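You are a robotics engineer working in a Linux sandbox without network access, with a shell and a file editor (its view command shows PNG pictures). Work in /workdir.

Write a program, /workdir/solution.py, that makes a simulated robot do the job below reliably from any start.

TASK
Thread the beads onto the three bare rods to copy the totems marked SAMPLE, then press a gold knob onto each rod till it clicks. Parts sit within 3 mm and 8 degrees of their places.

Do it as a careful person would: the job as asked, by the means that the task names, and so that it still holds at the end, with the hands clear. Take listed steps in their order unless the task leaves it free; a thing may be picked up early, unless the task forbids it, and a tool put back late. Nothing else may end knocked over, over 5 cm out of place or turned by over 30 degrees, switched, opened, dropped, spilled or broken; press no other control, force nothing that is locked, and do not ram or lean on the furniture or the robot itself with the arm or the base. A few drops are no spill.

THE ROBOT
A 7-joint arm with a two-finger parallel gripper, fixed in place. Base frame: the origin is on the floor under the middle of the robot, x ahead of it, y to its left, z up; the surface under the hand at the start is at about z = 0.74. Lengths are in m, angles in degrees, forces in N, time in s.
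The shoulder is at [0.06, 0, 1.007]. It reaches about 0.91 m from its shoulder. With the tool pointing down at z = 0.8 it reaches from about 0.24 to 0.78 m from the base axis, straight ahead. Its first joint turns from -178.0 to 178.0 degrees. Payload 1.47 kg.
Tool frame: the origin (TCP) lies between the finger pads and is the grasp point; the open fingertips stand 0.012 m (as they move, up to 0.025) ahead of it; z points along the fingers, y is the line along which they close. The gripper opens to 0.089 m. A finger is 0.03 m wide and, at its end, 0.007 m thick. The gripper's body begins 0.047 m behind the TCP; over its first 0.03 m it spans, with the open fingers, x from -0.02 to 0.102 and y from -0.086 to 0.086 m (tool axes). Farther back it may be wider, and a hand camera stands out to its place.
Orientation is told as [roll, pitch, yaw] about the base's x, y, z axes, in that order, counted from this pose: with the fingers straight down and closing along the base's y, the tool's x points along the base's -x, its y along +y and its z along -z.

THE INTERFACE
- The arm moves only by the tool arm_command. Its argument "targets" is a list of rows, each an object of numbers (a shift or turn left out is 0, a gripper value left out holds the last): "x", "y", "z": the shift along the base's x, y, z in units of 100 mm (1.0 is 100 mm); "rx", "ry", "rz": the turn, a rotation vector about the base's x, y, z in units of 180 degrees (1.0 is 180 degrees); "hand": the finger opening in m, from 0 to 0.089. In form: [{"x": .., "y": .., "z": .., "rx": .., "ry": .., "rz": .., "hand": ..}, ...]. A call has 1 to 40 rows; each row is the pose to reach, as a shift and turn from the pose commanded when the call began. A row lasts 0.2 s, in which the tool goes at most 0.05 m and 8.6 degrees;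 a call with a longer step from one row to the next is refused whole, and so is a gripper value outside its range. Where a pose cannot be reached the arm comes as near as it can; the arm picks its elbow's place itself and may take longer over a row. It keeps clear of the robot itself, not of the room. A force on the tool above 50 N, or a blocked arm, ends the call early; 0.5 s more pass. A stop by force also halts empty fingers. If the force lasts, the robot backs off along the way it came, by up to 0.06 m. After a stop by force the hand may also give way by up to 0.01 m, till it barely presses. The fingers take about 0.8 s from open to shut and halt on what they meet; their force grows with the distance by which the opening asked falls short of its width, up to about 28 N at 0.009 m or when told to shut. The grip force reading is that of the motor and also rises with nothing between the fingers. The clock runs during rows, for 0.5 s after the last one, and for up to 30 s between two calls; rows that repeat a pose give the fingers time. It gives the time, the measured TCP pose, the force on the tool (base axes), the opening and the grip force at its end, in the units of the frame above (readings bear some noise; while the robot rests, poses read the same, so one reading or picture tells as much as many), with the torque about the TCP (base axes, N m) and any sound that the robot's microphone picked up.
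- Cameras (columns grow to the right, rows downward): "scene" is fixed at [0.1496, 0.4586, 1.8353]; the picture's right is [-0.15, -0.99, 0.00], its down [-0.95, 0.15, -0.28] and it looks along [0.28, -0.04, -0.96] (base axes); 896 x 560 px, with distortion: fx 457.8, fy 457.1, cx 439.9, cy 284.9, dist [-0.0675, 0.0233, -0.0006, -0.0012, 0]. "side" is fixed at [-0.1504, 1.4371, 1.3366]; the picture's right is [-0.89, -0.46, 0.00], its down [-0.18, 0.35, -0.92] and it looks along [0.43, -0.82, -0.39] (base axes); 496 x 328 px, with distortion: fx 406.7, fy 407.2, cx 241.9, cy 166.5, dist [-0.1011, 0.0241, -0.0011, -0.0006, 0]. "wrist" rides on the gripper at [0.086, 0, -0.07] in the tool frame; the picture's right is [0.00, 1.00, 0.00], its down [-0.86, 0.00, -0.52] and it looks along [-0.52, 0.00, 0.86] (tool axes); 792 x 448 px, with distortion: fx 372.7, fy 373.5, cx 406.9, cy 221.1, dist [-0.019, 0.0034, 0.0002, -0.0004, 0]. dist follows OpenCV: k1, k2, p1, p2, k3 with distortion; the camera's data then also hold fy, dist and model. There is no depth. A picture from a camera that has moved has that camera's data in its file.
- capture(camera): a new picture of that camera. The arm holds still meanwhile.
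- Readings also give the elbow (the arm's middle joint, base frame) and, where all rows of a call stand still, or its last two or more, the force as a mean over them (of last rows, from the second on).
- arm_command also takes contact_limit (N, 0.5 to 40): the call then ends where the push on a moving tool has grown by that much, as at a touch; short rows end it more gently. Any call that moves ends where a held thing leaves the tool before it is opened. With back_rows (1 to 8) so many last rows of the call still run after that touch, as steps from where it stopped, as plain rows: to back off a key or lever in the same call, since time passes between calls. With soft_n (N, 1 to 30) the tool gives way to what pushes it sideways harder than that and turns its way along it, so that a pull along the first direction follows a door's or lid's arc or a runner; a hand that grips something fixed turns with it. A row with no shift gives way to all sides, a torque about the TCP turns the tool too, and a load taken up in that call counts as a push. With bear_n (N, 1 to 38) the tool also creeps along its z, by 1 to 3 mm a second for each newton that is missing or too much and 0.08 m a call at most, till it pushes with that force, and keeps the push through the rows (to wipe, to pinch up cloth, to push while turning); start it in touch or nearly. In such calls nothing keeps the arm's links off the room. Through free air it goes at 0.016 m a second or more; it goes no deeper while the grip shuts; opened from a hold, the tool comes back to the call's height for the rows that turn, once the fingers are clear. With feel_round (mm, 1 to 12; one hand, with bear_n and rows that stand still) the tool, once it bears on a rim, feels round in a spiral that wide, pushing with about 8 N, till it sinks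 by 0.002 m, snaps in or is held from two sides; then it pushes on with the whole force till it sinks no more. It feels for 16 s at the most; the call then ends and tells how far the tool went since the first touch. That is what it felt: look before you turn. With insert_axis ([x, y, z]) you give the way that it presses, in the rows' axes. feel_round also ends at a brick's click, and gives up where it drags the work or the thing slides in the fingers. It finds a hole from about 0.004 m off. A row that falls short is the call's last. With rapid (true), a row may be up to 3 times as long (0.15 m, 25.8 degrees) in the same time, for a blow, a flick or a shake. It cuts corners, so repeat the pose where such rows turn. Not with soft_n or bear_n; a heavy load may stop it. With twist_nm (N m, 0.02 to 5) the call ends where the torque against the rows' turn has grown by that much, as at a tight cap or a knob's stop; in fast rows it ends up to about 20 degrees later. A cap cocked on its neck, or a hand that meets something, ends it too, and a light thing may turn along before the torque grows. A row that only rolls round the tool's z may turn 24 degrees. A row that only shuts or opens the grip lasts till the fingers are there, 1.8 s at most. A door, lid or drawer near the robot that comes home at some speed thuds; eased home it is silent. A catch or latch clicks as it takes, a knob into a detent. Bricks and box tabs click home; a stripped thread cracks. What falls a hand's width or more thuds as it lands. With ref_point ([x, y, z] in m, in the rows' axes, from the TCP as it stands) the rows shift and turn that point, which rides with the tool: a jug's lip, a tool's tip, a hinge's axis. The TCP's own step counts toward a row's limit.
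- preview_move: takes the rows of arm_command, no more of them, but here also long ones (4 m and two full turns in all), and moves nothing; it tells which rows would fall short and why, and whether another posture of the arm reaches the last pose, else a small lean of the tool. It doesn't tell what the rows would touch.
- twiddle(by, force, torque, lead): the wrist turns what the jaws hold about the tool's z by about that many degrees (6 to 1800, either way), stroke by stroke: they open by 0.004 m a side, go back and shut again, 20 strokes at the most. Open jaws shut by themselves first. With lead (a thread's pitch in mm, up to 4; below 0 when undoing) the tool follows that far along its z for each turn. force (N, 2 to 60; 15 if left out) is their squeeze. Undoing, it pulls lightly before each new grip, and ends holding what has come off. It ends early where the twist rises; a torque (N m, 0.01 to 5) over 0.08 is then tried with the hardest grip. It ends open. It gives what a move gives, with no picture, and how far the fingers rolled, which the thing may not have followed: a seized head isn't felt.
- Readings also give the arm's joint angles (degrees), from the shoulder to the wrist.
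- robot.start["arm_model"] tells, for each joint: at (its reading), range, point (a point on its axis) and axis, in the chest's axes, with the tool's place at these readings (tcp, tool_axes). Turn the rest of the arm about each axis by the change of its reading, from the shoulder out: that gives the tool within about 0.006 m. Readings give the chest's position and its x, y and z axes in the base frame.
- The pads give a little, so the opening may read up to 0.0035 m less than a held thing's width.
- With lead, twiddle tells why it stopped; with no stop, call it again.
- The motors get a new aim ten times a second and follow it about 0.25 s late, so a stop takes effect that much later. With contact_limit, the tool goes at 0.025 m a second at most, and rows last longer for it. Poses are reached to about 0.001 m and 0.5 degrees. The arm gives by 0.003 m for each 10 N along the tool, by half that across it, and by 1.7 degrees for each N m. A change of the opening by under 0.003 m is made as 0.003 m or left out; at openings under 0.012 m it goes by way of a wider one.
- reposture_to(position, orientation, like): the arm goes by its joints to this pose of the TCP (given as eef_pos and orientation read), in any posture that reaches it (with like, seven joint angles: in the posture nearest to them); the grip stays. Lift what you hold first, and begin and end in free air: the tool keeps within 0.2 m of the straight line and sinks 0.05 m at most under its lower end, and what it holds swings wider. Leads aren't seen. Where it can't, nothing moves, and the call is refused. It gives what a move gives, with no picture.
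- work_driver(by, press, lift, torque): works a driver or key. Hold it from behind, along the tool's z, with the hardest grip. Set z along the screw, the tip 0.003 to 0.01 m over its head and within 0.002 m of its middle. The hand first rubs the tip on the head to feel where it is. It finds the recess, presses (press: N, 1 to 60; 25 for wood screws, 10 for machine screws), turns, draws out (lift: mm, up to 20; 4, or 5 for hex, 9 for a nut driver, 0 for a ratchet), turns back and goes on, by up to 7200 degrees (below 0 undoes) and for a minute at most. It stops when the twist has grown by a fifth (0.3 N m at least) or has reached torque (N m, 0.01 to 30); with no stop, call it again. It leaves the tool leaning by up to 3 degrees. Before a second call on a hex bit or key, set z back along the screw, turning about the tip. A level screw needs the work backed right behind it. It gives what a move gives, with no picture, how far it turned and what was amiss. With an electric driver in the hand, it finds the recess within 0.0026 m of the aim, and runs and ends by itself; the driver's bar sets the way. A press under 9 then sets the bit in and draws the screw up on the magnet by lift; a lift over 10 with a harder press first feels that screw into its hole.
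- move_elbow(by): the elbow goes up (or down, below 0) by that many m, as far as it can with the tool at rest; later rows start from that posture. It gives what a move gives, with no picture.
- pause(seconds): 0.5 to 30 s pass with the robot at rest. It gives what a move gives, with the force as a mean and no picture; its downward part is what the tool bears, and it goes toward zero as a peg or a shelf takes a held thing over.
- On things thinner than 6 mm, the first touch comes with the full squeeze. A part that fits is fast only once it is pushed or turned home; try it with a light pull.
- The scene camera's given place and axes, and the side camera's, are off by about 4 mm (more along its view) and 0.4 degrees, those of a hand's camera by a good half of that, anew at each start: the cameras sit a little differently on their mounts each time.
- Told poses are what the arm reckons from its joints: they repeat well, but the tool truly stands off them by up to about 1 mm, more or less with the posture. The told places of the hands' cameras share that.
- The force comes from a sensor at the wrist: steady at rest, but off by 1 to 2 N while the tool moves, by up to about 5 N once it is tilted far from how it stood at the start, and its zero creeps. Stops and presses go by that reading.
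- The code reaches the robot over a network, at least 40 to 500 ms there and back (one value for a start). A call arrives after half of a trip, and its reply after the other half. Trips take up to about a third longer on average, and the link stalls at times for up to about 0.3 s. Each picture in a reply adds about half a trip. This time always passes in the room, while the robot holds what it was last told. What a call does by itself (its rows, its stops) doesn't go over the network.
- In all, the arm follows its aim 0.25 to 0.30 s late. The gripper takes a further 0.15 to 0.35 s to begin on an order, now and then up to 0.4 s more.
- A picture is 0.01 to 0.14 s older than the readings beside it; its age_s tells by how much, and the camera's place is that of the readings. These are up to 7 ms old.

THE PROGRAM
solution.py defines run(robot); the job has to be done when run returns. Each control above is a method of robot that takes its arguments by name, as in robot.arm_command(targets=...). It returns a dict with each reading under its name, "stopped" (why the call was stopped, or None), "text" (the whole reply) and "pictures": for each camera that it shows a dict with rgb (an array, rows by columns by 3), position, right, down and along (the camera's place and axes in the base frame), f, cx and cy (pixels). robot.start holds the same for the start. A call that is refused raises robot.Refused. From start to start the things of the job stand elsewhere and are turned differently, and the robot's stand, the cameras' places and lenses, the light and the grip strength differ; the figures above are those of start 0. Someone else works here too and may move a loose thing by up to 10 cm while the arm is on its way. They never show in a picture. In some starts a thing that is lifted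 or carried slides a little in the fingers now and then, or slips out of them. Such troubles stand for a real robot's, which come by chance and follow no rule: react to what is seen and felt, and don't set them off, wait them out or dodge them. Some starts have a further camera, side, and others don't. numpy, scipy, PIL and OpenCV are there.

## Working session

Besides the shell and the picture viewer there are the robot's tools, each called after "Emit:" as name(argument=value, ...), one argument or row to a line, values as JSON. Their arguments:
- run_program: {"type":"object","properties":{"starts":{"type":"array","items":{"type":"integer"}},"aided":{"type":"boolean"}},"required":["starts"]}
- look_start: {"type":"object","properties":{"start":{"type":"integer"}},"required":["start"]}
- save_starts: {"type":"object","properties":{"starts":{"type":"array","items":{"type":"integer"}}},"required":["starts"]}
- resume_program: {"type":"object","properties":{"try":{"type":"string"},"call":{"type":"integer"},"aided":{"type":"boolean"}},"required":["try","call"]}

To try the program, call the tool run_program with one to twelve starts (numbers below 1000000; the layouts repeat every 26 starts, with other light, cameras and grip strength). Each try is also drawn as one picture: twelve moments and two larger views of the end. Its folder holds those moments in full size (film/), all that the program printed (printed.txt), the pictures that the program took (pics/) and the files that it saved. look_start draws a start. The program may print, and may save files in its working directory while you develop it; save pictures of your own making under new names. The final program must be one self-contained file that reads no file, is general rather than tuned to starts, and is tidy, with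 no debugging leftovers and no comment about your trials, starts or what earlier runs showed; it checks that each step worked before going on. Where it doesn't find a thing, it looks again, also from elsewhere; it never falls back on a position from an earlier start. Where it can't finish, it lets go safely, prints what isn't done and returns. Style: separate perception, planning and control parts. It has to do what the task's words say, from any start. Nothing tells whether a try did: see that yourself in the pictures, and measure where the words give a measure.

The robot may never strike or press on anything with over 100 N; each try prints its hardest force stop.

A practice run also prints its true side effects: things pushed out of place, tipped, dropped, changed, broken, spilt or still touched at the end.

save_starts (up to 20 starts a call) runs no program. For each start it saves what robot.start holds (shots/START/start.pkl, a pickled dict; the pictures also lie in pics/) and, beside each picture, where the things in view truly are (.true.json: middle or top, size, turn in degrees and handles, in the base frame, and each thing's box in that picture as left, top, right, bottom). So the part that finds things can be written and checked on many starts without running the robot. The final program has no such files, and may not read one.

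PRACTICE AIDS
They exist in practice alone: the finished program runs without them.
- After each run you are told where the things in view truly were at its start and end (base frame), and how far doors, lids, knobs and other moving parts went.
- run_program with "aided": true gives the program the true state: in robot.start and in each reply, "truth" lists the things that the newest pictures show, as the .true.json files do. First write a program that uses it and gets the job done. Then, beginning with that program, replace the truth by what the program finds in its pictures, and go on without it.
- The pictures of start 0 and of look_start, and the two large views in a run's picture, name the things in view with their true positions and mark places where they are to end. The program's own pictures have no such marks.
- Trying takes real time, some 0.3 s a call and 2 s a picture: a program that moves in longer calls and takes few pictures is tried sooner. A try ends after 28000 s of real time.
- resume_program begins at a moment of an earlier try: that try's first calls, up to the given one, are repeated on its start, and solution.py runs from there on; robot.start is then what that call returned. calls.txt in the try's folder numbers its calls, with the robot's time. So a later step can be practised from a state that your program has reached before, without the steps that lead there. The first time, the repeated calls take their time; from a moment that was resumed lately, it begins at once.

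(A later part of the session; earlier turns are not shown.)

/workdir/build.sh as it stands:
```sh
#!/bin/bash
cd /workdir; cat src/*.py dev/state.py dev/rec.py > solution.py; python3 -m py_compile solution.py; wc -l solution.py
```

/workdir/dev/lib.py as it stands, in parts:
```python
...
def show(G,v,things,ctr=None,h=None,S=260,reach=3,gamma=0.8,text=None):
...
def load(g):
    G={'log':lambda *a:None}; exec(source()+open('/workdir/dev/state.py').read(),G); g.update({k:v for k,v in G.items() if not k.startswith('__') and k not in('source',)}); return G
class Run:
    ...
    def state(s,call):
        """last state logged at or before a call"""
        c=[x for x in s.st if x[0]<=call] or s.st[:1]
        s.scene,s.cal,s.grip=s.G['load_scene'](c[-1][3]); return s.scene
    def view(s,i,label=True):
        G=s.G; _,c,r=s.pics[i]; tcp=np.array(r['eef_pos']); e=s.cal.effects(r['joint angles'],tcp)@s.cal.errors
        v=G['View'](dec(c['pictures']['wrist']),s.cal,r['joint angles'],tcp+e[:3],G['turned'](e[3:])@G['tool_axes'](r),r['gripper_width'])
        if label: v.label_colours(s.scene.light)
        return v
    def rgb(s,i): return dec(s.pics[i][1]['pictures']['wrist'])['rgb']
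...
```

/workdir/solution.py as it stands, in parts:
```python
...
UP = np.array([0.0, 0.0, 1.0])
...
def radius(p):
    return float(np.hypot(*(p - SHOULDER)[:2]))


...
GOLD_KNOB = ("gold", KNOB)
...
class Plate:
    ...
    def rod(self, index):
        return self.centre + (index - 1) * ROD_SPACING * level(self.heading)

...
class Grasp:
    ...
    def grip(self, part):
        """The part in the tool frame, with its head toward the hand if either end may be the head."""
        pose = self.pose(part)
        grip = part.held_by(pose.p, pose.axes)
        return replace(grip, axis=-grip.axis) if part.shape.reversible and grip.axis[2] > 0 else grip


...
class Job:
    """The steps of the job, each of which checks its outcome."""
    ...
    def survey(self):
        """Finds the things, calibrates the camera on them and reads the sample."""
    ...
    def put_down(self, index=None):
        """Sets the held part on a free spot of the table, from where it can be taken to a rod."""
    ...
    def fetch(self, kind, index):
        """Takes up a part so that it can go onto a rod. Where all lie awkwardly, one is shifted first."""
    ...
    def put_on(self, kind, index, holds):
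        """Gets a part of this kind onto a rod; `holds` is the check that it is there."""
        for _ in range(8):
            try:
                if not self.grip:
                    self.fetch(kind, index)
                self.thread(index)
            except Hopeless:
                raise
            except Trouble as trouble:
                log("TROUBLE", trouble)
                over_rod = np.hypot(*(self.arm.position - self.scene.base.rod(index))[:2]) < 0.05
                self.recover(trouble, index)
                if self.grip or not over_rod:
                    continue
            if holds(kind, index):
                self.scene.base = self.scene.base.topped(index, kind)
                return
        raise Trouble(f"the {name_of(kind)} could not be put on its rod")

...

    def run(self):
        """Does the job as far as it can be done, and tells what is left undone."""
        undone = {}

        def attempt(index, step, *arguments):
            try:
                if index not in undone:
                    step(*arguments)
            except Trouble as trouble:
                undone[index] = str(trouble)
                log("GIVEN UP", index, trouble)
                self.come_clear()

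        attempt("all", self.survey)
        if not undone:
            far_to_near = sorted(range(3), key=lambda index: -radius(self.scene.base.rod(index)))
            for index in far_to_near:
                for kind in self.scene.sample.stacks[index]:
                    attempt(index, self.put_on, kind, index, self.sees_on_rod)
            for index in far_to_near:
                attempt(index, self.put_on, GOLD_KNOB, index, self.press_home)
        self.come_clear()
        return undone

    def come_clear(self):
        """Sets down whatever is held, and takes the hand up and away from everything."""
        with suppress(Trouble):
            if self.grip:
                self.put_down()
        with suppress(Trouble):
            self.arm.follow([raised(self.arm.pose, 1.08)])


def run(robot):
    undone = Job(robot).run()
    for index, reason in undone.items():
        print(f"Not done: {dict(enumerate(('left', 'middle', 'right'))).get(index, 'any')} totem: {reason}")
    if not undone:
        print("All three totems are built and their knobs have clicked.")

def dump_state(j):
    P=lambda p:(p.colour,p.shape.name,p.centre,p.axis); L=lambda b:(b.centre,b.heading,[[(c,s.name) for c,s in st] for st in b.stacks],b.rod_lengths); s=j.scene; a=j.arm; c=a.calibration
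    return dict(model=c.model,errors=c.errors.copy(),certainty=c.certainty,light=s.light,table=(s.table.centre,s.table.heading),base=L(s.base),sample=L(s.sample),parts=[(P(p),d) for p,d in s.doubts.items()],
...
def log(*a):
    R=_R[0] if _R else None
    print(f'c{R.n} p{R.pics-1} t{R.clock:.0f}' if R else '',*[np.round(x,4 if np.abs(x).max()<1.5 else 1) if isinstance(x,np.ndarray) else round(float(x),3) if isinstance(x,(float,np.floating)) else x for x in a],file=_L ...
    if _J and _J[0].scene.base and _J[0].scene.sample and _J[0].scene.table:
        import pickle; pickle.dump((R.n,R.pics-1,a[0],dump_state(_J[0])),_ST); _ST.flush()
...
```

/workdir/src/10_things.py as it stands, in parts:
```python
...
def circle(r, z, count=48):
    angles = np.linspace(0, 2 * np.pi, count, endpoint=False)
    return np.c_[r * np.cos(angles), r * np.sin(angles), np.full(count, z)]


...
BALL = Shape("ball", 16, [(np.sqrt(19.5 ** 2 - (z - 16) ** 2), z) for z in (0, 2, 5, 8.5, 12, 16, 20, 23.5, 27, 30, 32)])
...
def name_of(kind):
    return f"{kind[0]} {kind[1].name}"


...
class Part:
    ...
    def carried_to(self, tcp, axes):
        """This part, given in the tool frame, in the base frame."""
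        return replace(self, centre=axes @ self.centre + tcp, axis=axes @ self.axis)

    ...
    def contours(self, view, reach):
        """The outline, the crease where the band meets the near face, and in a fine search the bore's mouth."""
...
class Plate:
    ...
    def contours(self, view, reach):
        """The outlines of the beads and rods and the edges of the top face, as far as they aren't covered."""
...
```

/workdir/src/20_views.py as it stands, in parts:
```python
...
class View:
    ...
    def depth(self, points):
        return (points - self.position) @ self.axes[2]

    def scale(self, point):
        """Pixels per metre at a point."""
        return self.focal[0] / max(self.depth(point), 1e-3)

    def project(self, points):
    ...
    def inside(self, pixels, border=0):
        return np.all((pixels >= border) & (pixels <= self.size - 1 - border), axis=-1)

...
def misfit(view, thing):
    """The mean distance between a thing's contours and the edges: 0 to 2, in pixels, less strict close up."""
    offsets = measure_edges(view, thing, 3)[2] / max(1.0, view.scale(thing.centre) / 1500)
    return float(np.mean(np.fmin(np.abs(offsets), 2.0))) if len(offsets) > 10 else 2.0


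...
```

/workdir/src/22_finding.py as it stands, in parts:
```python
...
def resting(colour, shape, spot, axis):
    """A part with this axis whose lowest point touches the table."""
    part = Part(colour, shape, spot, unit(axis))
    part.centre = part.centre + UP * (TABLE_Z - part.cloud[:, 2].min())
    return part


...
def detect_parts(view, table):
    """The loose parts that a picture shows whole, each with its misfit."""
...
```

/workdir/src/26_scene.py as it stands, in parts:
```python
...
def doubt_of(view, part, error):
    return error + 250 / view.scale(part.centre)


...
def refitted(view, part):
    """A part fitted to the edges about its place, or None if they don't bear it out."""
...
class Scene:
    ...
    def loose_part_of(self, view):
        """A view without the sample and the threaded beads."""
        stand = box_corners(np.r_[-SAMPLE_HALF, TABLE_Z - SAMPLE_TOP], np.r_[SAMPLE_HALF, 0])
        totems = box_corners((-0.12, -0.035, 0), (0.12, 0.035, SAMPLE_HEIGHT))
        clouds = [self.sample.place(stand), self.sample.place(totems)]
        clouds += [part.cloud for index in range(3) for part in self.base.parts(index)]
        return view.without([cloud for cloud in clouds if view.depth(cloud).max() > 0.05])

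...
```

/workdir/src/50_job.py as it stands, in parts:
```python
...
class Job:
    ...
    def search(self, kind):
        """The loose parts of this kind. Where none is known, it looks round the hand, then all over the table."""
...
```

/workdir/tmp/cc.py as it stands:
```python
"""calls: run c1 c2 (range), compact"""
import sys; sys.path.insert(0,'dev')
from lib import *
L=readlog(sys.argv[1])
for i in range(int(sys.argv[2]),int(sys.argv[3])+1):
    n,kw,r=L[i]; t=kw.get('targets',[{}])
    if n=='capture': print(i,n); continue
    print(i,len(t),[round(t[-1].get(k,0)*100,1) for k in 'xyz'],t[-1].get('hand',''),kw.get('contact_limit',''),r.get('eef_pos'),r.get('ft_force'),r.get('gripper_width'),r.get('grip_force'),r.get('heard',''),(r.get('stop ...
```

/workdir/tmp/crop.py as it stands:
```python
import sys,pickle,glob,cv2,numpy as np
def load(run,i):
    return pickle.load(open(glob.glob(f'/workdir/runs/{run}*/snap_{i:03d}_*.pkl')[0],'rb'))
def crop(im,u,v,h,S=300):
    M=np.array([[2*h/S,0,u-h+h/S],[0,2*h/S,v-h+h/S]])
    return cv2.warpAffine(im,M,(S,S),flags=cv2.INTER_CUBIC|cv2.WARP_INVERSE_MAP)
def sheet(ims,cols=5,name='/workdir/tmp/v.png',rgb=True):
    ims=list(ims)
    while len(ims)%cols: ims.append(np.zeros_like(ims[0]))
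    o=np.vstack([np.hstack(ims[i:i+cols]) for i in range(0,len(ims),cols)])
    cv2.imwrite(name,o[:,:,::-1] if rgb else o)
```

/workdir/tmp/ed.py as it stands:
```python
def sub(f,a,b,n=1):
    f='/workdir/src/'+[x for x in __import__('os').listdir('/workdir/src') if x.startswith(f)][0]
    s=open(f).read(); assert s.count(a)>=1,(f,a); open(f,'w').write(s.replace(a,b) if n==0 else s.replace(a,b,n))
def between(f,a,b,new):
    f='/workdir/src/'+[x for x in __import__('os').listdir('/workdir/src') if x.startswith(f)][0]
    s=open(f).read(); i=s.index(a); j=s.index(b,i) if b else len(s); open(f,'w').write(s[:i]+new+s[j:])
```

View /workdir/tmp/v.png

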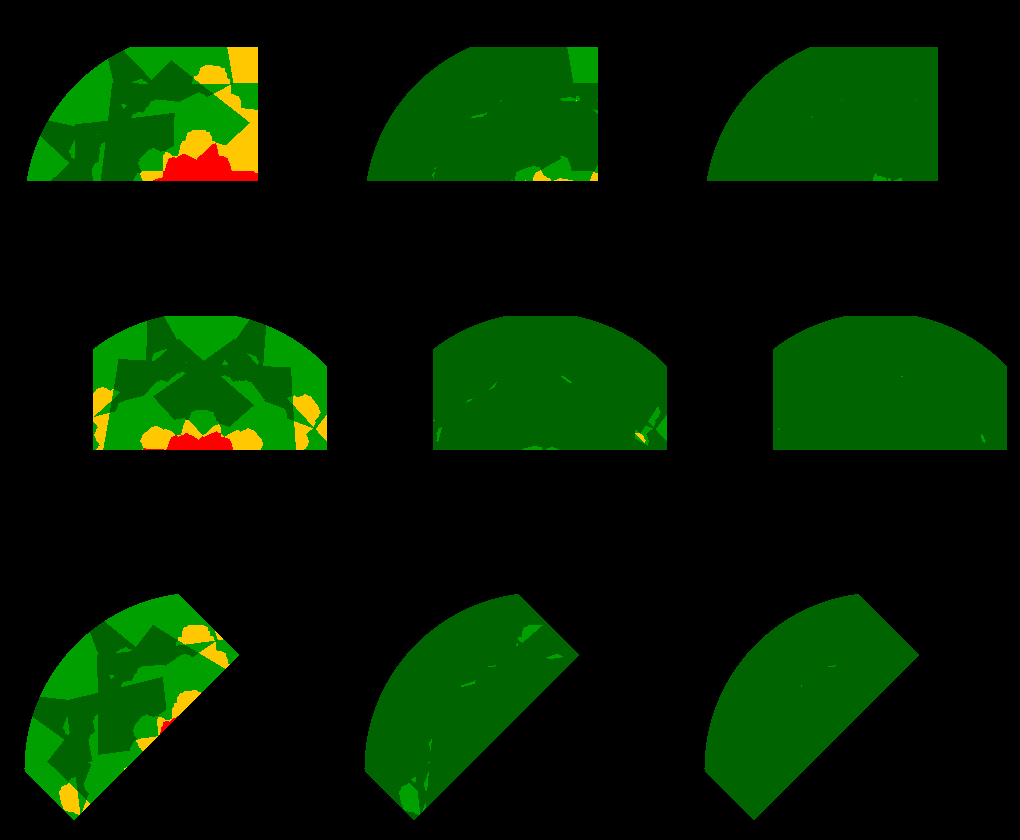

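```bash
cd /workdir; cat > tmp/p.py <<'E'
import sys; sys.path.insert(0,'tmp')
from ed import *
between('50','''    def run(self):''','''    def come_clear(self):''','''    def top_up(self, wanted, holds):
        """Puts on each rod what it lacks of a wanted stack, the farthest first. Gives the reasons for those left short."""
        undone = {}
        for index in sorted(wanted, key=lambda index: -radius(self.scene.base.rod(index))):
            try:
                for kind in wanted[index][len(self.scene.base.stacks[index]):]:
                    self.put_on(kind, index, holds)
            except Trouble as trouble:
                undone[index] = str(trouble)
                log("GIVEN UP", index, trouble)
                self.come_clear()
        return undone

    def build(self):
        """Does the job as far as it can be done. Gives the reason for each totem that is left unfinished."""
        try:
            self.survey()
        except Trouble as trouble:
            return dict.fromkeys(range(3), str(trouble))
        totems = dict(enumerate(self.scene.sample.stacks))
        undone = self.top_up(totems, self.sees_on_rod)
        if undone:  # with the other beads out of the way, it may work now
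            undone = self.top_up(totems, self.sees_on_rod)
        threaded = {index: totem + [GOLD_KNOB] for index, totem in totems.items() if index not in undone}
        return undone | self.top_up(threaded, self.press_home)

''')
between('50','''def run(robot):''',None,'''def run(robot):
    job = Job(robot)
    undone = job.build()
    job.come_clear()
    for index, reason in undone.items():
        print(f"The {('left', 'middle', 'right')[index]} totem is not done: {reason}.")
    if not undone:
        print("All three totems are built and their knobs have clicked.")
''')
sub('50','''                if not self.grip:
                    self.fetch(kind, index)
''','''                if self.grip and self.grip.kind != kind:
                    self.put_down()
                if not self.grip:
                    self.fetch(kind, index)
''')
E
python3 tmp/p.py
cat > final.py <<'E'
"""Builds the tidy solution.py from src/: drops the development logging."""
import glob,re,ast
s=''.join(open(f).read() for f in sorted(glob.glob('/workdir/src/*.py')))
s=''.join(l for l in s.splitlines(True) if not re.match(r'\s*log\(',l))
ast.parse(s); open('/workdir/solution.py','w').write(s)
print(len(s.splitlines()),'lines; longest',sorted(map(len,s.splitlines()))[-8:], 'over 120:',sum(len(l)>120 for l in s.splitlines()))
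E
python3 final.py; python3 -m pyflakes solution.py 2>&1 | head; python3 -m pylint --version 2>&1 | head -1; grep -n "log(" solution.py; ./build.sh
```

```text
1921 lines; longest [131, 132, 133, 133, 135, 135, 139, 139] over 120: 40
python3.13: No module named pyflakes
python3.13: No module named pylint
640:        shade = np.log((cv2.GaussianBlur(np.float32(view.rgb), (0, 0), 2.0) + 1) / colour)
1988 solution.py
```

Emit:
run_program(
  starts=[146,148,149,150,151,152,153,154],
  aided=false,
)

```text
start 146: the program ran to its end; ended at 1101 s after 685 calls; force stops 0; side effects: none; picture: runs/027_start146/film.png
truly, at the start (base frame, m): totem base middle [0.417, 0.333, 0.829], turned -81.0 degrees; green bell bead middle [0.288, 0.423, 0.752], turned -78.0 degrees; white ball bead middle [0.571, -0.061, 0.756], turned -89.0 degrees; pink disc bead middle [0.543, 0.212, 0.746], turned -179.0 degrees; yellow barrel bead middle [0.254, 0.275, 0.754], turned 75.0 degrees; blue diamond bead middle [0.253, 0.052, 0.752], turned 92.0 degrees; blue bell bead middle [0.413, 0.507, 0.752], turned -175.0 degrees; yellow disc bead middle [0.467, -0.077, 0.746], turned -74.0 degrees; red ball bead middle [0.572, 0.291, 0.756], turned -81.0 degrees; white disc bead middle [0.268, 0.538, 0.746], turned 171.0 degrees; green barrel bead middle [0.317, 0.327, 0.754], turned 177.0 degrees; pink diamond bead middle [0.319, 0.14, 0.752], turned 14.0 degrees; blue disc bead middle [0.69, 0.226, 0.746], turned -161.0 degrees; orange bell bead middle [0.396, 0.007, 0.752], turned 120.0 degrees; blue barrel bead middle [0.521, 0.655, 0.754], turned -143.0 degrees; white diamond bead middle [0.529, 0.034, 0.752], turned 109.0 degrees
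truly, at the end (base frame, m): totem base middle [0.418, 0.333, 0.829], turned -81.0 degrees; green bell bead middle [0.405, 0.417, 0.772], turned -91.0 degrees; white ball bead middle [0.404, 0.417, 0.8], turned -114.0 degrees; pink disc bead middle [0.405, 0.417, 0.822], turned -153.0 degrees; yellow barrel bead middle [0.405, 0.416, 0.842], turned 70.0 degrees; blue diamond bead middle [0.405, 0.416, 0.868], turned 124.0 degrees; blue bell bead middle [0.417, 0.333, 0.772], turned 147.0 degrees; yellow disc bead middle [0.417, 0.333, 0.79], turned -13.0 degrees; red ball bead middle [0.418, 0.332, 0.812], turned -67.0 degrees; white disc bead middle [0.417, 0.333, 0.834], turned 144.0 degrees; green barrel bead middle [0.418, 0.333, 0.854], turned 124.0 degrees; pink diamond bead middle [0.418, 0.333, 0.88], turned 30.0 degrees; blue disc bead middle [0.418, 0.333, 0.898], turned -139.0 degrees; orange bell bead middle [0.43, 0.249, 0.772], turned 83.0 degrees; blue barrel bead middle [0.43, 0.249, 0.798], turned -91.0 degrees; white diamond bead middle [0.431, 0.249, 0.824], turned 150.0 degrees
All three totems are built and their knobs have clicked.

start 148: the program ran to its end; ended at 960 s after 539 calls; force stops 0; side effects: none; picture: runs/027_start148/film.png
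truly, at the start (base frame, m): totem base middle [0.441, 0.213, 0.829], turned -92.0 degrees; green bell bead middle [0.482, 0.384, 0.752], turned 3.0 degrees; white ball bead middle [0.473, -0.13, 0.756], turned -120.0 degrees; pink disc bead middle [0.332, 0.075, 0.746], turned -100.0 degrees; yellow barrel bead middle [0.255, 0.014, 0.754], turned -52.0 degrees; blue diamond bead middle [0.25, 0.099, 0.752], turned -60.0 degrees; blue bell bead middle [0.55, 0.364, 0.752], turned 9.0 degrees; yellow disc bead middle [0.537, 0.142, 0.746], turned -5.0 degrees; red ball bead middle [0.394, 0.532, 0.756], turned 163.0 degrees; white disc bead middle [0.266, 0.35, 0.746], turned 49.0 degrees; green barrel bead middle [0.617, 0.09, 0.754], turned 25.0 degrees; pink diamond bead middle [0.463, 0.022, 0.752], turned -95.0 degrees; blue disc bead middle [0.756, -0.031, 0.746], turned 61.0 degrees; orange bell bead middle [0.266, 0.227, 0.752], turned 27.0 degrees; blue barrel bead middle [0.628, 0.43, 0.754], turned -19.0 degrees; white diamond bead middle [0.397, -0.097, 0.752], turned 99.0 degrees
truly, at the end (base frame, m): totem base middle [0.441, 0.213, 0.829], turned -92.0 degrees; green bell bead middle [0.444, 0.299, 0.772], turned 1.0 degrees; white ball bead middle [0.444, 0.298, 0.8], turned -62.0 degrees; pink disc bead middle [0.444, 0.298, 0.822], turned -64.0 degrees; yellow barrel bead middle [0.444, 0.298, 0.842], turned -19.0 degrees; blue diamond bead middle [0.445, 0.298, 0.868], turned -44.0 degrees; blue bell bead middle [0.441, 0.214, 0.772], turned -6.0 degrees; yellow disc bead middle [0.441, 0.213, 0.79], turned 15.0 degrees; red ball bead middle [0.441, 0.213, 0.812], turned 128.0 degrees; white disc bead middle [0.442, 0.213, 0.834],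 turned 17.0 degrees; green barrel bead middle [0.441, 0.213, 0.854], turned 42.0 degrees; pink diamond bead middle [0.441, 0.213, 0.88], turned -70.0 degrees; blue disc bead middle [0.441, 0.213, 0.898], turned 92.0 degrees; orange bell bead middle [0.438, 0.128, 0.772], turned -76.0 degrees; blue barrel bead middle [0.437, 0.129, 0.798], turned -22.0 degrees; white diamond bead middle [0.438, 0.128, 0.824], turned 60.0 degrees
All three totems are built and their knobs have clicked.

start 149: the program ran to its end; ended at 849 s after 528 calls; force stops 0; side effects: none; picture: runs/027_start149/film.png
truly, at the start (base frame, m): totem base middle [0.53, 0.1, 0.829], turned -90.0 degrees; green bell bead middle [0.549, 0.317, 0.752], turned -136.0 degrees; white ball bead middle [0.82, -0.044, 0.756], turned 117.0 degrees; pink disc bead middle [0.489, -0.271, 0.746], turned -100.0 degrees; yellow barrel bead middle [0.481, -0.113, 0.754], turned 102.0 degrees; blue diamond bead middle [0.544, -0.064, 0.752], turned 175.0 degrees; blue bell bead middle [0.649, 0.3, 0.752], turned -57.0 degrees; yellow disc bead middle [0.59, -0.288, 0.746], turned -69.0 degrees; red ball bead middle [0.328, 0.407, 0.756], turned -71.0 degrees; white disc bead middle [0.655, 0.503, 0.746], turned -99.0 degrees; green barrel bead middle [0.606, 0.04, 0.754], turned 3.0 degrees; pink diamond bead middle [0.423, -0.049, 0.752], turned 89.0 degrees; blue disc bead middle [0.444, 0.144, 0.746], turned -5.0 degrees; orange bell bead middle [0.685, -0.197, 0.752], turned -63.0 degrees; blue barrel bead middle [0.618, 0.172, 0.754], turned -122.0 degrees; white diamond bead middle [0.578, -0.15, 0.752], turned 62.0 degrees
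truly, at the end (base frame, m): totem base middle [0.53, 0.1, 0.829], turned -90.0 degrees; green bell bead middle [0.53, 0.185, 0.772], turned -132.0 degrees; white ball bead middle [0.53, 0.185, 0.8], turned 107.0 degrees; pink disc bead middle [0.53, 0.184, 0.822], turned -31.0 degrees; yellow barrel bead middle [0.53, 0.185, 0.842], turned 141.0 degrees; blue diamond bead middle [0.53, 0.185, 0.868], turned -141.0 degrees; blue bell bead middle [0.53, 0.1, 0.772], turned -68.0 degrees; yellow disc bead middle [0.53, 0.1, 0.79], turned -25.0 degrees; red ball bead middle [0.53, 0.099, 0.812], turned -109.0 degrees; white disc bead middle [0.53, 0.1, 0.834], turned -132.0 degrees; green barrel bead middle [0.53, 0.101, 0.854], turned 22.0 degrees; pink diamond bead middle [0.53, 0.099, 0.88], turned 110.0 degrees; blue disc bead middle [0.53, 0.1, 0.898], turned 4.0 degrees; orange bell bead middle [0.53, 0.014, 0.772], turned -104.0 degrees; blue barrel bead middle [0.53, 0.015, 0.798], turned -135.0 degrees; white diamond bead middle [0.53, 0.015, 0.824], turned 36.0 degrees
All three totems are built and their knobs have clicked.

start 150: the program ran to its end; ended at 788 s after 529 calls; force stops 0; side effects: none; picture: runs/027_start150/film.png
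truly, at the start (base frame, m): totem base middle [0.381, 0.305, 0.829], turned 49.0 degrees; green bell bead middle [0.435, 0.517, 0.752], turned 87.0 degrees; white ball bead middle [0.746, 0.281, 0.756], turned -52.0 degrees; pink disc bead middle [0.51, -0.027, 0.746], turned 122.0 degrees; yellow barrel bead middle [0.493, 0.079, 0.754], turned 114.0 degrees; blue diamond bead middle [0.483, 0.228, 0.752], turned 129.0 degrees; blue bell bead middle [0.329, 0.488, 0.752], turned -74.0 degrees; yellow disc bead middle [0.626, 0.411, 0.746], turned -136.0 degrees; red ball bead middle [0.268, 0.446, 0.756], turned -42.0 degrees; white disc bead middle [0.133, 0.422, 0.746], turned 131.0 degrees; green barrel bead middle [0.089, 0.499, 0.754], turned 141.0 degrees; pink diamond bead middle [0.522, 0.292, 0.752], turned 98.0 degrees; blue disc bead middle [0.566, 0.461, 0.746], turned -45.0 degrees; orange bell bead middle [0.6, 0.129, 0.752], turned 1.0 degrees; blue barrel bead middle [0.226, 0.573, 0.754], turned -79.0 degrees; white diamond bead middle [0.393, 0.085, 0.752], turned -118.0 degrees
truly, at the end (base frame, m): totem base middle [0.381, 0.305, 0.829], turned 49.0 degrees; green bell bead middle [0.326, 0.241, 0.772], turned 50.0 degrees; white ball bead middle [0.325, 0.241, 0.8], turned -40.0 degrees; pink disc bead middle [0.326, 0.24, 0.822], turned 136.0 degrees; yellow barrel bead middle [0.326, 0.24, 0.842], turned 113.0 degrees; blue diamond bead middle [0.326, 0.241, 0.868], turned 143.0 degrees; blue bell bead middle [0.382, 0.304, 0.772], turned -92.0 degrees; yellow disc bead middle [0.381, 0.304, 0.79], turned -125.0 degrees; red ball bead middle [0.381, 0.304, 0.812], turned -61.0 degrees; white disc bead middle [0.381, 0.305, 0.834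], turned 100.0 degrees; green barrel bead middle [0.382, 0.305, 0.854], turned 118.0 degrees; pink diamond bead middle [0.381, 0.305, 0.88], turned 109.0 degrees; blue disc bead middle [0.381, 0.304, 0.898], turned -43.0 degrees; orange bell bead middle [0.436, 0.369, 0.772], turned 36.0 degrees; blue barrel bead middle [0.437, 0.369, 0.798], turned -105.0 degrees; white diamond bead middle [0.437, 0.369, 0.824], turned -86.0 degrees
All three totems are built and their knobs have clicked.

start 151: the program ran to its end; ended at 853 s after 565 calls; force stops 0; side effects: none; picture: runs/027_start151/film.png
truly, at the start (base frame, m): totem base middle [0.48, 0.05, 0.829], turned -90.0 degrees; green bell bead middle [0.341, 0.067, 0.752], turned -14.0 degrees; white ball bead middle [0.406, -0.146, 0.756], turned -45.0 degrees; pink disc bead middle [0.308, -0.013, 0.746], turned -117.0 degrees; yellow barrel bead middle [0.56, -0.045, 0.754], turned -125.0 degrees; blue diamond bead middle [0.398, -0.026, 0.752], turned 9.0 degrees; blue bell bead middle [0.328, 0.309, 0.752], turned -37.0 degrees; yellow disc bead middle [0.806, -0.16, 0.746], turned -79.0 degrees; red ball bead middle [0.495, 0.318, 0.756], turned -48.0 degrees; white disc bead middle [0.321, 0.455, 0.746], turned 133.0 degrees; green barrel bead middle [0.39, 0.166, 0.754], turned -172.0 degrees; pink diamond bead middle [0.543, -0.23, 0.752], turned -75.0 degrees; blue disc bead middle [0.691, -0.153, 0.746], turned -21.0 degrees; orange bell bead middle [0.273, -0.242, 0.752], turned -99.0 degrees; blue barrel bead middle [0.392, 0.508, 0.754], turned -89.0 degrees; white diamond bead middle [0.313, -0.167, 0.752], turned -80.0 degrees
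truly, at the end (base frame, m): totem base middle [0.48, 0.05, 0.829], turned -90.0 degrees; green bell bead middle [0.48, 0.135, 0.772], turned 3.0 degrees; white ball bead middle [0.48, 0.135, 0.8], turned 11.0 degrees; pink disc bead middle [0.48, 0.134, 0.822], turned -72.0 degrees; yellow barrel bead middle [0.48, 0.135, 0.842], turned -104.0 degrees; blue diamond bead middle [0.48, 0.136, 0.868], turned 77.0 degrees; blue bell bead middle [0.481, 0.05, 0.772], turned -77.0 degrees; yellow disc bead middle [0.48, 0.05, 0.79], turned -54.0 degrees; red ball bead middle [0.48, 0.051, 0.812], turned -77.0 degrees; white disc bead middle [0.48, 0.05, 0.834], turned 82.0 degrees; green barrel bead middle [0.48, 0.05, 0.854], turned 64.0 degrees; pink diamond bead middle [0.481, 0.05, 0.88], turned -44.0 degrees; blue disc bead middle [0.481, 0.05, 0.898], turned -2.0 degrees; orange bell bead middle [0.48, -0.035, 0.772], turned -102.0 degrees; blue barrel bead middle [0.48, -0.035, 0.798], turned 164.0 degrees; white diamond bead middle [0.48, -0.035, 0.824], turned -95.0 degrees
All three totems are built and their knobs have clicked.

start 152: the program ran to its end; ended at 908 s after 532 calls; force stops 0; side effects: none; picture: runs/027_start152/film.png
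truly, at the start (base frame, m): totem base middle [0.732, -0.118, 0.829], turned -3.0 degrees; green bell bead middle [0.496, -0.074, 0.752], turned 6.0 degrees; white ball bead middle [0.805, -0.285, 0.756], turned 20.0 degrees; pink disc bead middle [0.347, -0.337, 0.746], turned 91.0 degrees; yellow barrel bead middle [0.583, -0.032, 0.754], turned 116.0 degrees; blue diamond bead middle [0.373, -0.079, 0.752], turned 14.0 degrees; blue bell bead middle [0.596, 0.037, 0.752], turned 34.0 degrees; yellow disc bead middle [0.564, -0.469, 0.746], turned -56.0 degrees; red ball bead middle [0.65, 0.205, 0.756], turned -58.0 degrees; white disc bead middle [0.372, 0.122, 0.746], turned -22.0 degrees; green barrel bead middle [0.501, 0.378, 0.754], turned 24.0 degrees; pink diamond bead middle [0.688, -0.439, 0.752], turned 152.0 degrees; blue disc bead middle [0.603, -0.37, 0.746], turned -45.0 degrees; orange bell bead middle [0.485, -0.297, 0.752], turned 20.0 degrees; blue barrel bead middle [0.675, 0.113, 0.754], turned 51.0 degrees; white diamond bead middle [0.501, -0.14, 0.752], turned 3.0 degrees
truly, at the end (base frame, m): totem base middle [0.732, -0.118, 0.829], turned -3.0 degrees; green bell bead middle [0.818, -0.122, 0.772], turned -82.0 degrees; white ball bead middle [0.818, -0.122, 0.8], turned 14.0 degrees; pink disc bead middle [0.818, -0.122, 0.822], turned 173.0 degrees; yellow barrel bead middle [0.817, -0.122, 0.842], turned 155.0 degrees; blue diamond bead middle [0.817, -0.121, 0.868], turned 79.0 degrees; blue bell bead middle [0.733, -0.118, 0.772], turned 22.0 degrees; yellow disc bead middle [0.733, -0.117, 0.79], turned -20.0 degrees; red ball bead middle [0.732, -0.118, 0.812], turned -92.0 degrees; white disc bead middle [0.732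, -0.118, 0.834], turned 24.0 degrees; green barrel bead middle [0.732, -0.118, 0.854], turned -24.0 degrees; pink diamond bead middle [0.732, -0.118, 0.88], turned 177.0 degrees; blue disc bead middle [0.732, -0.118, 0.898], turned -21.0 degrees; orange bell bead middle [0.648, -0.113, 0.772], turned 18.0 degrees; blue barrel bead middle [0.647, -0.113, 0.798], turned 46.0 degrees; white diamond bead middle [0.647, -0.113, 0.824], turned -20.0 degrees
All three totems are built and their knobs have clicked.

start 153: the program ran to its end; ended at 830 s after 535 calls; force stops 0; side effects: none; picture: runs/027_start153/film.png
truly, at the start (base frame, m): totem base middle [0.499, 0.266, 0.829], turned -52.0 degrees; green bell bead middle [0.36, 0.162, 0.752], turned -45.0 degrees; white ball bead middle [0.784, 0.074, 0.756], turned -119.0 degrees; pink disc bead middle [0.513, -0.022, 0.746], turned -137.0 degrees; yellow barrel bead middle [0.416, 0.217, 0.754], turned 61.0 degrees; blue diamond bead middle [0.585, 0.013, 0.752], turned -37.0 degrees; blue bell bead middle [0.325, 0.373, 0.752], turned 107.0 degrees; yellow disc bead middle [0.58, -0.1, 0.746], turned 123.0 degrees; red ball bead middle [0.307, 0.68, 0.756], turned 147.0 degrees; white disc bead middle [0.557, 0.373, 0.746], turned 117.0 degrees; green barrel bead middle [0.41, 0.426, 0.754], turned -91.0 degrees; pink diamond bead middle [0.82, 0.232, 0.752], turned 46.0 degrees; blue disc bead middle [0.693, 0.393, 0.746], turned -3.0 degrees; orange bell bead middle [0.632, -0.042, 0.752], turned -35.0 degrees; blue barrel bead middle [0.123, 0.43, 0.754], turned -11.0 degrees; white diamond bead middle [0.639, 0.157, 0.752], turned -21.0 degrees
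truly, at the end (base frame, m): totem base middle [0.499, 0.266, 0.829], turned -52.0 degrees; green bell bead middle [0.448, 0.333, 0.772], turned 4.0 degrees; white ball bead middle [0.447, 0.334, 0.8], turned -130.0 degrees; pink disc bead middle [0.447, 0.333, 0.822], turned -48.0 degrees; yellow barrel bead middle [0.447, 0.333, 0.842], turned 68.0 degrees; blue diamond bead middle [0.448, 0.333, 0.868], turned -42.0 degrees; blue bell bead middle [0.5, 0.266, 0.772], turned 88.0 degrees; yellow disc bead middle [0.5, 0.266, 0.79], turned 164.0 degrees; red ball bead middle [0.499, 0.266, 0.812], turned 114.0 degrees; white disc bead middle [0.499, 0.266, 0.834], turned 111.0 degrees; green barrel bead middle [0.499, 0.266, 0.854], turned -112.0 degrees; pink diamond bead middle [0.499, 0.267, 0.88], turned 31.0 degrees; blue disc bead middle [0.499, 0.266, 0.898], turned -3.0 degrees; orange bell bead middle [0.551, 0.199, 0.772], turned -32.0 degrees; blue barrel bead middle [0.551, 0.199, 0.798], turned -83.0 degrees; white diamond bead middle [0.552, 0.198, 0.824], turned -14.0 degrees
All three totems are built and their knobs have clicked.

start 154: the program ran to its end; ended at 734 s after 540 calls; force stops 0; side effects: none; picture: runs/027_start154/film.png
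truly, at the start (base frame, m): totem base middle [0.53, 0.1, 0.829], turned -90.0 degrees; green bell bead middle [0.631, 0.264, 0.752], turned 32.0 degrees; white ball bead middle [0.558, -0.097, 0.756], turned -115.0 degrees; pink disc bead middle [0.541, -0.204, 0.746], turned -129.0 degrees; yellow barrel bead middle [0.369, 0.107, 0.754], turned -126.0 degrees; blue diamond bead middle [0.306, 0.082, 0.752], turned -92.0 degrees; blue bell bead middle [0.506, 0.375, 0.752], turned -140.0 degrees; yellow disc bead middle [0.773, -0.08, 0.746], turned 123.0 degrees; red ball bead middle [0.627, 0.412, 0.756], turned -83.0 degrees; white disc bead middle [0.339, 0.378, 0.746], turned 144.0 degrees; green barrel bead middle [0.609, 0.106, 0.754], turned 39.0 degrees; pink diamond bead middle [0.719, 0.075, 0.752], turned 24.0 degrees; blue disc bead middle [0.722, -0.186, 0.746], turned 87.0 degrees; orange bell bead middle [0.412, -0.029, 0.752], turned 177.0 degrees; blue barrel bead middle [0.492, 0.297, 0.754], turned 123.0 degrees; white diamond bead middle [0.439, -0.118, 0.752], turned 124.0 degrees
truly, at the end (base frame, m): totem base middle [0.53, 0.1, 0.829], turned -90.0 degrees; green bell bead middle [0.53, 0.185, 0.772], turned 47.0 degrees; white ball bead middle [0.53, 0.184, 0.8], turned -63.0 degrees; pink disc bead middle [0.53, 0.185, 0.822], turned -67.0 degrees; yellow barrel bead middle [0.53, 0.185, 0.842], turned -125.0 degrees; blue diamond bead middle [0.531, 0.185, 0.868], turned -74.0 degrees; blue bell bead middle [0.53, 0.1, 0.772], turned -168.0 degrees; yellow disc bead middle [0.53, 0.1, 0.79], turned 143.0 degrees; red ball bead middle [0.531, 0.1, 0.812], turned -110.0 degrees; white disc bead middle [0.53, 0.1, 0.834],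 turned 101.0 degrees; green barrel bead middle [0.53, 0.1, 0.854], turned 43.0 degrees; pink diamond bead middle [0.531, 0.1, 0.88], turned 28.0 degrees; blue disc bead middle [0.53, 0.1, 0.898], turned 114.0 degrees; orange bell bead middle [0.53, 0.015, 0.772], turned 124.0 degrees; blue barrel bead middle [0.53, 0.015, 0.798], turned 45.0 degrees; white diamond bead middle [0.53, 0.015, 0.824], turned 85.0 degrees
All three totems are built and their knobs have clicked.
```

```bash
cd /workdir; cat > tmp/f.py <<'E'
"""Shorter digest: only unusual events."""
import sys,glob,re
for d in sorted(glob.glob(f'/workdir/runs/{sys.argv[1]}*')):
    out=''; last=''; snaps=0
    for l in open(d+'/dev.txt'):
        l=re.sub(r' +',' ',l.strip()).replace('[ ','[').replace(' ]',']').replace('np.int64',''); h=l.split(' ',3); b=h[3]; w=b.split(); k=w[0]; at=h[0]+h[1]
        num=lambda s:[float(x) for x in re.findall(r'-?\d+\.?\d*(?:e-?\d+)?',s)]
        if k=='pick': last=w[1]+' '+w[2]
        elif k=='sunk':
            if w[1]!='True': out+=f'\n {at} STOP {last} {num(b)[0]:.1f}'
        elif k=='entered':
            n=num(b)
            if max(map(abs,n[1:]))>1.6: out+=f' <{at} {last} entered {n}>'
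        elif k=='base':
            n=num(b)
            if n[-1]>0.95 or max(map(abs,n[:2]))>2.5 and int(h[1][1:])>12: out+=f' <{at} base {n[0]:.1f} {n[1]:.1f} m{n[2]:.2f}>'
        elif k=='line':
            n=num(b)
            if n[4]>0.75 or n[5]>4 or n[6]>5: out+=f' <{at} {last} fit {n[4]:.2f} off {n[5]:.1f} {n[6]:.0f}>'
        elif k=='sample':
            ok=b.count("['green bell', 'white ball', 'pink disc', 'yellow barrel', 'blue diamond'], ['blue bell', 'yellow disc', 'red ball', 'white disc', 'green barrel', 'pink diamond', 'blue disc'], ['orange bell', 'blue barrel', 'white diamond', 'green disc', 'yellow ball']")
            out+=' S' if ok else f'\n {at} {b}\n'
        elif k in('gripped','->','calibration','step','held','ELBOW','put') or 'left the tool' in b and k=='STOPPED' or k=='TROUBLE' and 'left the tool' in b: pass
        elif k=='HEARD':
            snaps+='snap' in b; out+='' if 'snap' in b else ' '+at+':'+b[6:]
        elif k=='press':
            if 'True' not in b: out+=f'\n {at} NOTOUCH'
        elif k=='pressed':
            if num(b)[5]>22 or max(map(abs,num(b)[3:5]))>4: out+=f' <{at} {b}>'
        elif k=='SEARCH': out+=f' search@{at}'
        elif k=='LOST': out+=f'\n {at} LOST {last} {b[5:]}'
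        else: out+=f'\n {at} {b[:110]}'
    print('==',d.split('/')[-1],'snaps',snaps,out)
E
python3 tmp/f.py 027
```

```text
== 027_start146 snaps 3  S
 c70p19 NOT IN -2.27
 c77p19 NOT IN -2.169
 c84p19 NOT IN -2.067
 c94p20 NOT IN -1.227
 c101p20 NOT IN -1.428
 c108p20 NOT IN -1.526
 c118p21 NOT IN -1.382
 c125p21 NOT IN -0.802
 c132p21 NOT IN -0.352
 c134p21 TROUBLE the part does not go onto the rod
 c142p22 LOOK AGAIN
 c147p24 TROUBLE the white ball can't be grasped as planned
 c220p41 TROUBLE the blue diamond is not where it was
 c224p42 TROUBLE the blue diamond is not where it was c267p51:thud
 c448p92 LOOK AGAIN
 c543p114 LOST gold knob [0.4107 0.0366 0.8287]
== 027_start148 snaps 3  S S S c167p41:thud
 c214p51 STOP red ball 26.6 c215p51:thud
 c488p108 TROUBLE the gold knob can't be grasped as planned
== 027_start149 snaps 3  S c164p39:thud <c290p69 blue disc fit 0.30 off 6.2 3>
 c301p70 STOP blue disc 7.8
== 027_start150 snaps 3  S c164p39:thud c320p74:thud <c334p79 white ball fit 0.41 off 8.7 4> <c337p80 white ball fit 0.15 off 6.6 3> c491p110:thud
 c491p110 LOST gold knob [0.2379 0.3729 0.9897] search@c493p110
== 027_start151 snaps 3  S
 c82p23 TROUBLE the pink disc is not where it was c171p42:thud <c419p97 yellow ball entered [6.0, -1.7, -0.6]>
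== 027_start152 snaps 3  S c54p15:thud
== 027_start153 snaps 3  S c161p39:thud <c339p79 white ball entered [5.0, -1.8, -0.3]>
== 027_start154 snaps 3  S
 c215p53 TROUBLE the white disc is not where it was search@c216p53
```

```bash
cd /workdir; sed -n '/^c5[0-9] /,/^c16[0-9] /p' runs/027_start146/dev.txt | grep -v "step" | cut -c1-150 | head -40; python3 tmp/cc.py 027_start146 55 66 | cut -c1-150; cat > tmp/t.py <<'E'
import sys,re; sys.path.insert(0,'dev')
from lib import *
G=load(globals()); R=Run(G,'027_start146'); ims=[]
for i,c in ((17,58),(18,60),(19,64),(20,88),(21,112),(22,142),(23,143),(24,147)):
    s=R.state(c); v=R.view(i); im=v.rgb.copy()
    if R.grip and i in(19,20,21):
        for k in R.grip.carried_to(v.tcp,v.tool_axes).contours(v,3):
            for p in k[1]: cv2.circle(im,tuple(np.int32(p)),0,(0,255,255),-1)
    cv2.putText(im,str(i),(205,60),0,1,(255,255,0),2); ims.append(im[30:380,200:600])
cv2.imwrite('tmp/v.png',np.vstack([np.hstack(ims[i:i+4]) for i in range(0,len(ims),4)])[...,::-1])
E
python3 tmp/t.py
```

```text
c52 p15 t98 pick white ball [ 0.5716 -0.0625  0.7595] turn -27.702 tilt 10
c60 p18 t112 gripped [ 0.5718 -0.0614  0.7595] 0.038 [ 0.3 -0.3  0. ]
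c64 p19 t120 held 0.64 0.88 -0.23
c64 p19 t120 base [0.1268 0.1326] 0.374
c64 p19 t120 line up 0 turn -45 tilt 58.912 depth 0.06 fit 0.642 off 2.98 0.342
c70 p19 t126 NOT IN -2.27
c77 p19 t133 NOT IN -2.169
c84 p19 t140 NOT IN -2.067
c88 p20 t144 held 0.58 0.92 0.075
c88 p20 t144 base [-0.0426  0.105 ] 0.365
c88 p20 t144 line up 0 turn -45 tilt 59.242 depth 0.06 fit 0.583 off 1.081 2.028
c94 p20 t150 NOT IN -1.227
c101 p20 t157 NOT IN -1.428
c108 p20 t164 NOT IN -1.526
c112 p21 t168 held 0.57 0.82 0.126
c112 p21 t168 base [0.178  0.1256] 0.345
c112 p21 t168 line up 0 turn -45 tilt 57.254 depth 0.06 fit 0.573 off 0.168 0.209
c118 p21 t174 NOT IN -1.382
c125 p21 t182 NOT IN -0.802
c132 p21 t189 NOT IN -0.352
c134 p21 t191 TROUBLE the part does not go onto the rod
c135 p21 t193 put down [ 0.5744 -0.1644  0.7707] turn -105.0 tilt 10
c142 p22 t210 LOOK AGAIN
c145 p23 t218 base [-0.0557 -0.4114] 0.468
c145 p23 t218 pick white ball [ 0.5752 -0.1634  0.7595] turn 75.511 tilt 48
c147 p24 t224 TROUBLE the white ball can't be grasped as planned
c148 p24 t226 pick white ball [ 0.5702 -0.1626  0.756 ] turn 0.0 tilt 0
c156 p27 t240 gripped [ 0.5699 -0.1623  0.756 ] 0.038 [ 0.4 -0.2  0.2]
c160 p28 t248 held 0.28 0.54 -0.069
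55 6 [-1.0, 1.5, -157.6]   [0.5647, -0.0578, 0.8313] [0.1, -0.2, -0.2] 0.0526 0.1  
56 capture
57 2 [2.6, -1.6, -28.7]   [0.5676, -0.0595, 0.8033] [0.0, -0.2, -0.1] 0.0526 0.0  
58 capture
59 9 [2.5, -1.8, -35.9]  8.0 [0.5709, -0.0615, 0.7675] [0.2, 0.0, -0.2] 0.0526 0.0  
60 1 [0, 0, 0] 0.0  [0.5704, -0.0603, 0.7678] [0.3, -0.3, 0.0] 0.0385 28.2  
61 4 [-4.7, 3.4, 64.7]   [0.5655, -0.0575, 0.8323] [-0.1, -0.3, -0.7] 0.0385 27.3  
62 19 [-170.4, 473.4, 157.4]   [0.3948, 0.4163, 0.9893] [-0.7, -0.1, -0.5] 0.0382 26.8  
63 4 [1.0, 0.0, -45.5]   [0.3957, 0.4161, 0.9439] [-0.7, 0.0, -0.5] 0.0382 27.3  
64 capture
65 2 [0.2, 0.4, -24.0]   [0.3961, 0.4166, 0.9194] [-0.5, -0.1, -0.5] 0.0382 26.5  
66 1 [0.0, 0.0, -2.0]   [0.3962, 0.4165, 0.9193] [-0.5, -0.3, 1.5] 0.0382 27.3  
```

View /workdir/tmp/v.png

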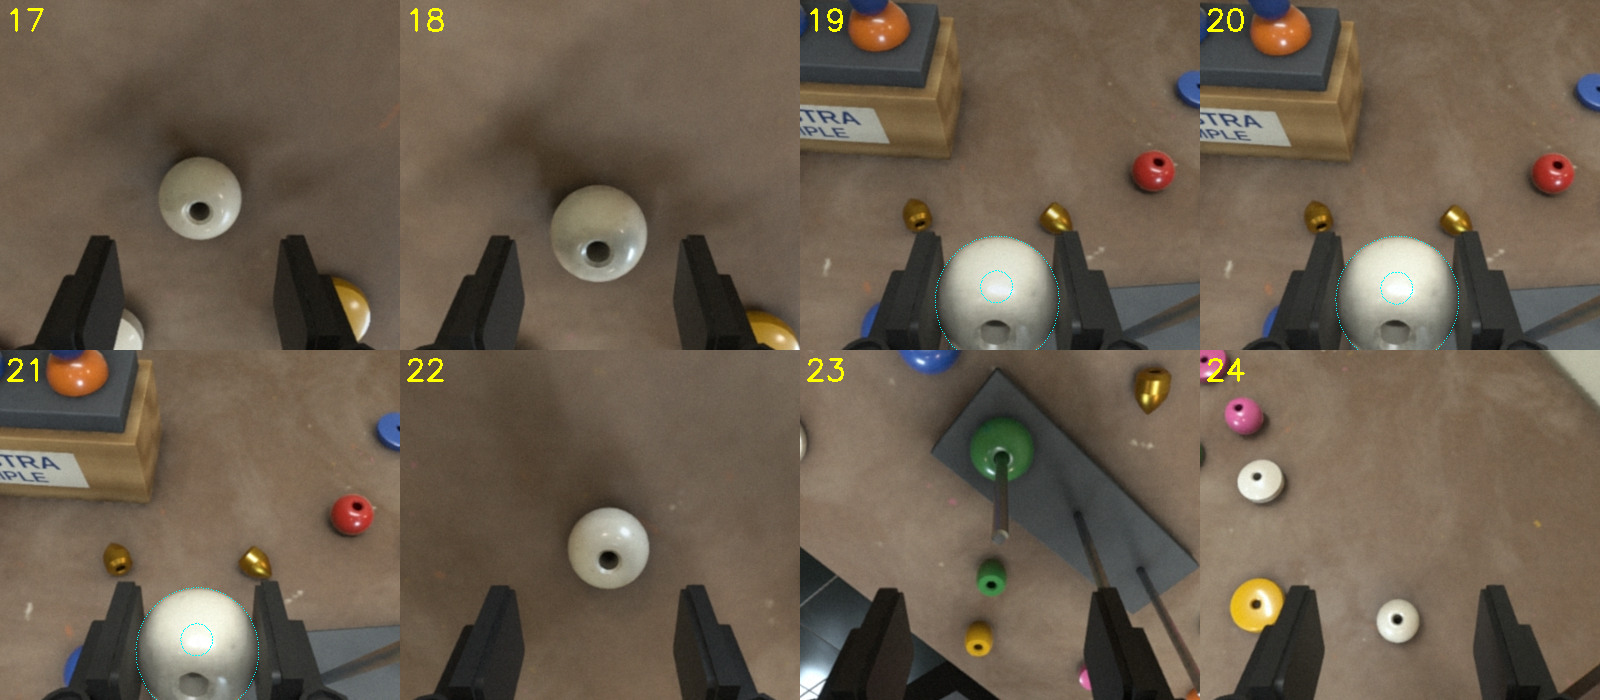

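```bash
cd /workdir; cat > tmp/t.py <<'E'
import sys,re; sys.path.insert(0,'dev')
from lib import *
G=load(globals()); R=Run(G,'027_start146'); s=R.state(52); P=np.array([0.571,-0.061,0.756]); ims=[]
old=min(s.parts,key=lambda p:np.linalg.norm(p.centre-P)); print(old.axis,s.doubts[old])
for i in range(0,19):
    v=R.view(i); px=v.project(P)
    if v.inside(px) and v.depth(P)>0:
        d=[(name_of(p.kind),round(e,2),p.axis.round(1).tolist(),round(doubt_of(v,p,e),2)) for p,e in detect_parts(s.loose_part_of(v),s.table) if np.linalg.norm(p.centre-P)<0.04]
        a=refitted(v,old); b=refitted(v,resting('white',BALL,old.centre,UP))
        print(i,round(v.scale(P)),d,a and round(misfit(v,a),2),b and round(misfit(v,b),2))
        if b and d: ims.append(show(G,v,[b],text=str(i),S=200))
cv2.imwrite('tmp/v.png',np.hstack(ims)[...,::-1])
E
python3 tmp/t.py; python3 tmp/cc.py 027_start148 208 217 | cut -c1-170; python3 tmp/cc.py 027_start149 296 303 | cut -c1-170; grep -A12 "pick white ball" runs/027_start150/dev.txt | grep -v step | cut -c1-140
```

```text
[ 0.6205 -0.4279  0.6572] 0.8239235571175931
0 848 [('white ball', 0.23, [0.0, 0.0, 1.0], np.float64(0.53))] 0.63 0.23
1 808 [('white ball', 0.23, [0.0, 0.0, 1.0], np.float64(0.54))] 0.61 0.23
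6 814 [] None None
9 890 [('white ball', 0.55, [0.6, -0.4, 0.6], np.float64(0.82))] 0.34 0.28
11 804 [] 0.4 0.41
14 907 [] None 0.36
15 883 [] None 0.4
16 1147 [('white ball', 0.31, [0.0, 0.0, 1.0], np.float64(0.53))] 0.44 0.31
17 2117 [] 0.76 0.24
18 2471 [] None 0.17
208 1 [-0.0, 0.0, -2.0]   [0.4427, 0.2145, 0.9406] [0.0, 0.1, -0.4] 0.0381 27.5  
209 1 [-0.0, 0.0, -2.0]   [0.4426, 0.215, 0.9401] [-1.3, 0.4, 2.6] 0.0381 27.4  
210 1 [-0.5, 0.1, -0.6]   [0.4425, 0.2149, 0.94] [-1.0, 0.6, 2.4] 0.0381 27.6  
211 1 [-0.4, 0.2, -0.7]   [0.4418, 0.2144, 0.9376] [0.7, 0.7, -0.7] 0.0381 27.6  
212 1 [0.1, 0.2, -0.7]   [0.4418, 0.2144, 0.9376] [0.0, 0.1, -0.9] 0.0381 27.5  
213 1 [-0.0, 0.0, -0.7]   [0.442, 0.2144, 0.936] [0.5, 0.2, -0.8] 0.0381 27.8  
214 12 [0.0, 0.0, -52.0]  8.0 [0.4419, 0.2143, 0.9174] [1.5, 0.4, -5.9] 0.0381 27.5  stopped in row 7: the force on the tool changed by as much as was aske
215 1 [0, 0, 0] 0.053  [0.442, 0.2144, 0.9177] [0.0, -0.2, -0.3] 0.0529 0.0 thud 
216 4 [-0.0, 0.0, 71.6]   [0.4421, 0.2148, 0.9913] [0.2, 0.3, -0.3] 0.0529 0.1  
217 capture
296 1 [-0.0, -0.0, -2.0]   [0.526, 0.1027, 0.9505] [-0.1, 0.2, 0.5] 0.0492 26.7  
297 1 [-0.0, 0.0, -2.0]   [0.5259, 0.1024, 0.9492] [0.1, 0.3, 0.4] 0.0492 26.0  
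298 1 [0.0, 0.0, -2.0]   [0.5258, 0.1025, 0.9481] [-0.7, -0.5, 2.8] 0.0492 26.2  
299 1 [-0.2, -0.2, -1.2]   [0.5251, 0.1024, 0.9474] [-1.9, -0.5, 4.5] 0.0492 27.2  
300 1 [-0.6, -0.2, -0.5]   [0.5247, 0.1023, 0.9469] [-1.9, -0.6, 4.3] 0.0492 26.7  
301 5 [0.1, -0.0, -17.1]  8.0 [0.5242, 0.1022, 0.9458] [-0.7, 0.3, 0.1] 0.0492 26.3  stopped in row 3: the force on the tool changed by as much as was aske
302 1 [0, 0, 0] 0.066  [0.5249, 0.1023, 0.9467] [0.0, 0.1, 0.9] 0.0664 0.1  
303 4 [0.0, -0.0, 52.8]   [0.525, 0.1021, 0.9988] [0.0, 0.1, 0.5] 0.0664 0.1  
c322 p75 t476 pick white ball [0.748  0.2804 0.756 ] turn 0.0 tilt 15
c330 p78 t489 gripped [0.7476 0.2802 0.756 ] 0.038 [ 0.4  0.3 -0.7]
c334 p79 t496 held 0.79 0.64 7.972
c334 p79 t496 base [1.1427 0.322 ] 0.723
c334 p79 t496 line up 0 turn 0 tilt 15.0 depth 0.06 fit 0.405 off 8.672 4.027
c337 p80 t499 held 0.39 0.39 -4.434
c337 p80 t499 base [-1.0403  0.5175] 0.678
c337 p80 t499 line up 0 turn 15 tilt 18.951 depth 0.06 fit 0.146 off 6.614 3.338
c340 p81 t502 held 0.22 0.63 4.629
c340 p81 t502 base [ 0.763  -0.1695] 0.808
c340 p81 t502 line up 0 turn 0 tilt 15.637 depth 0.06 fit 0.224 off 0.438 0.203
```

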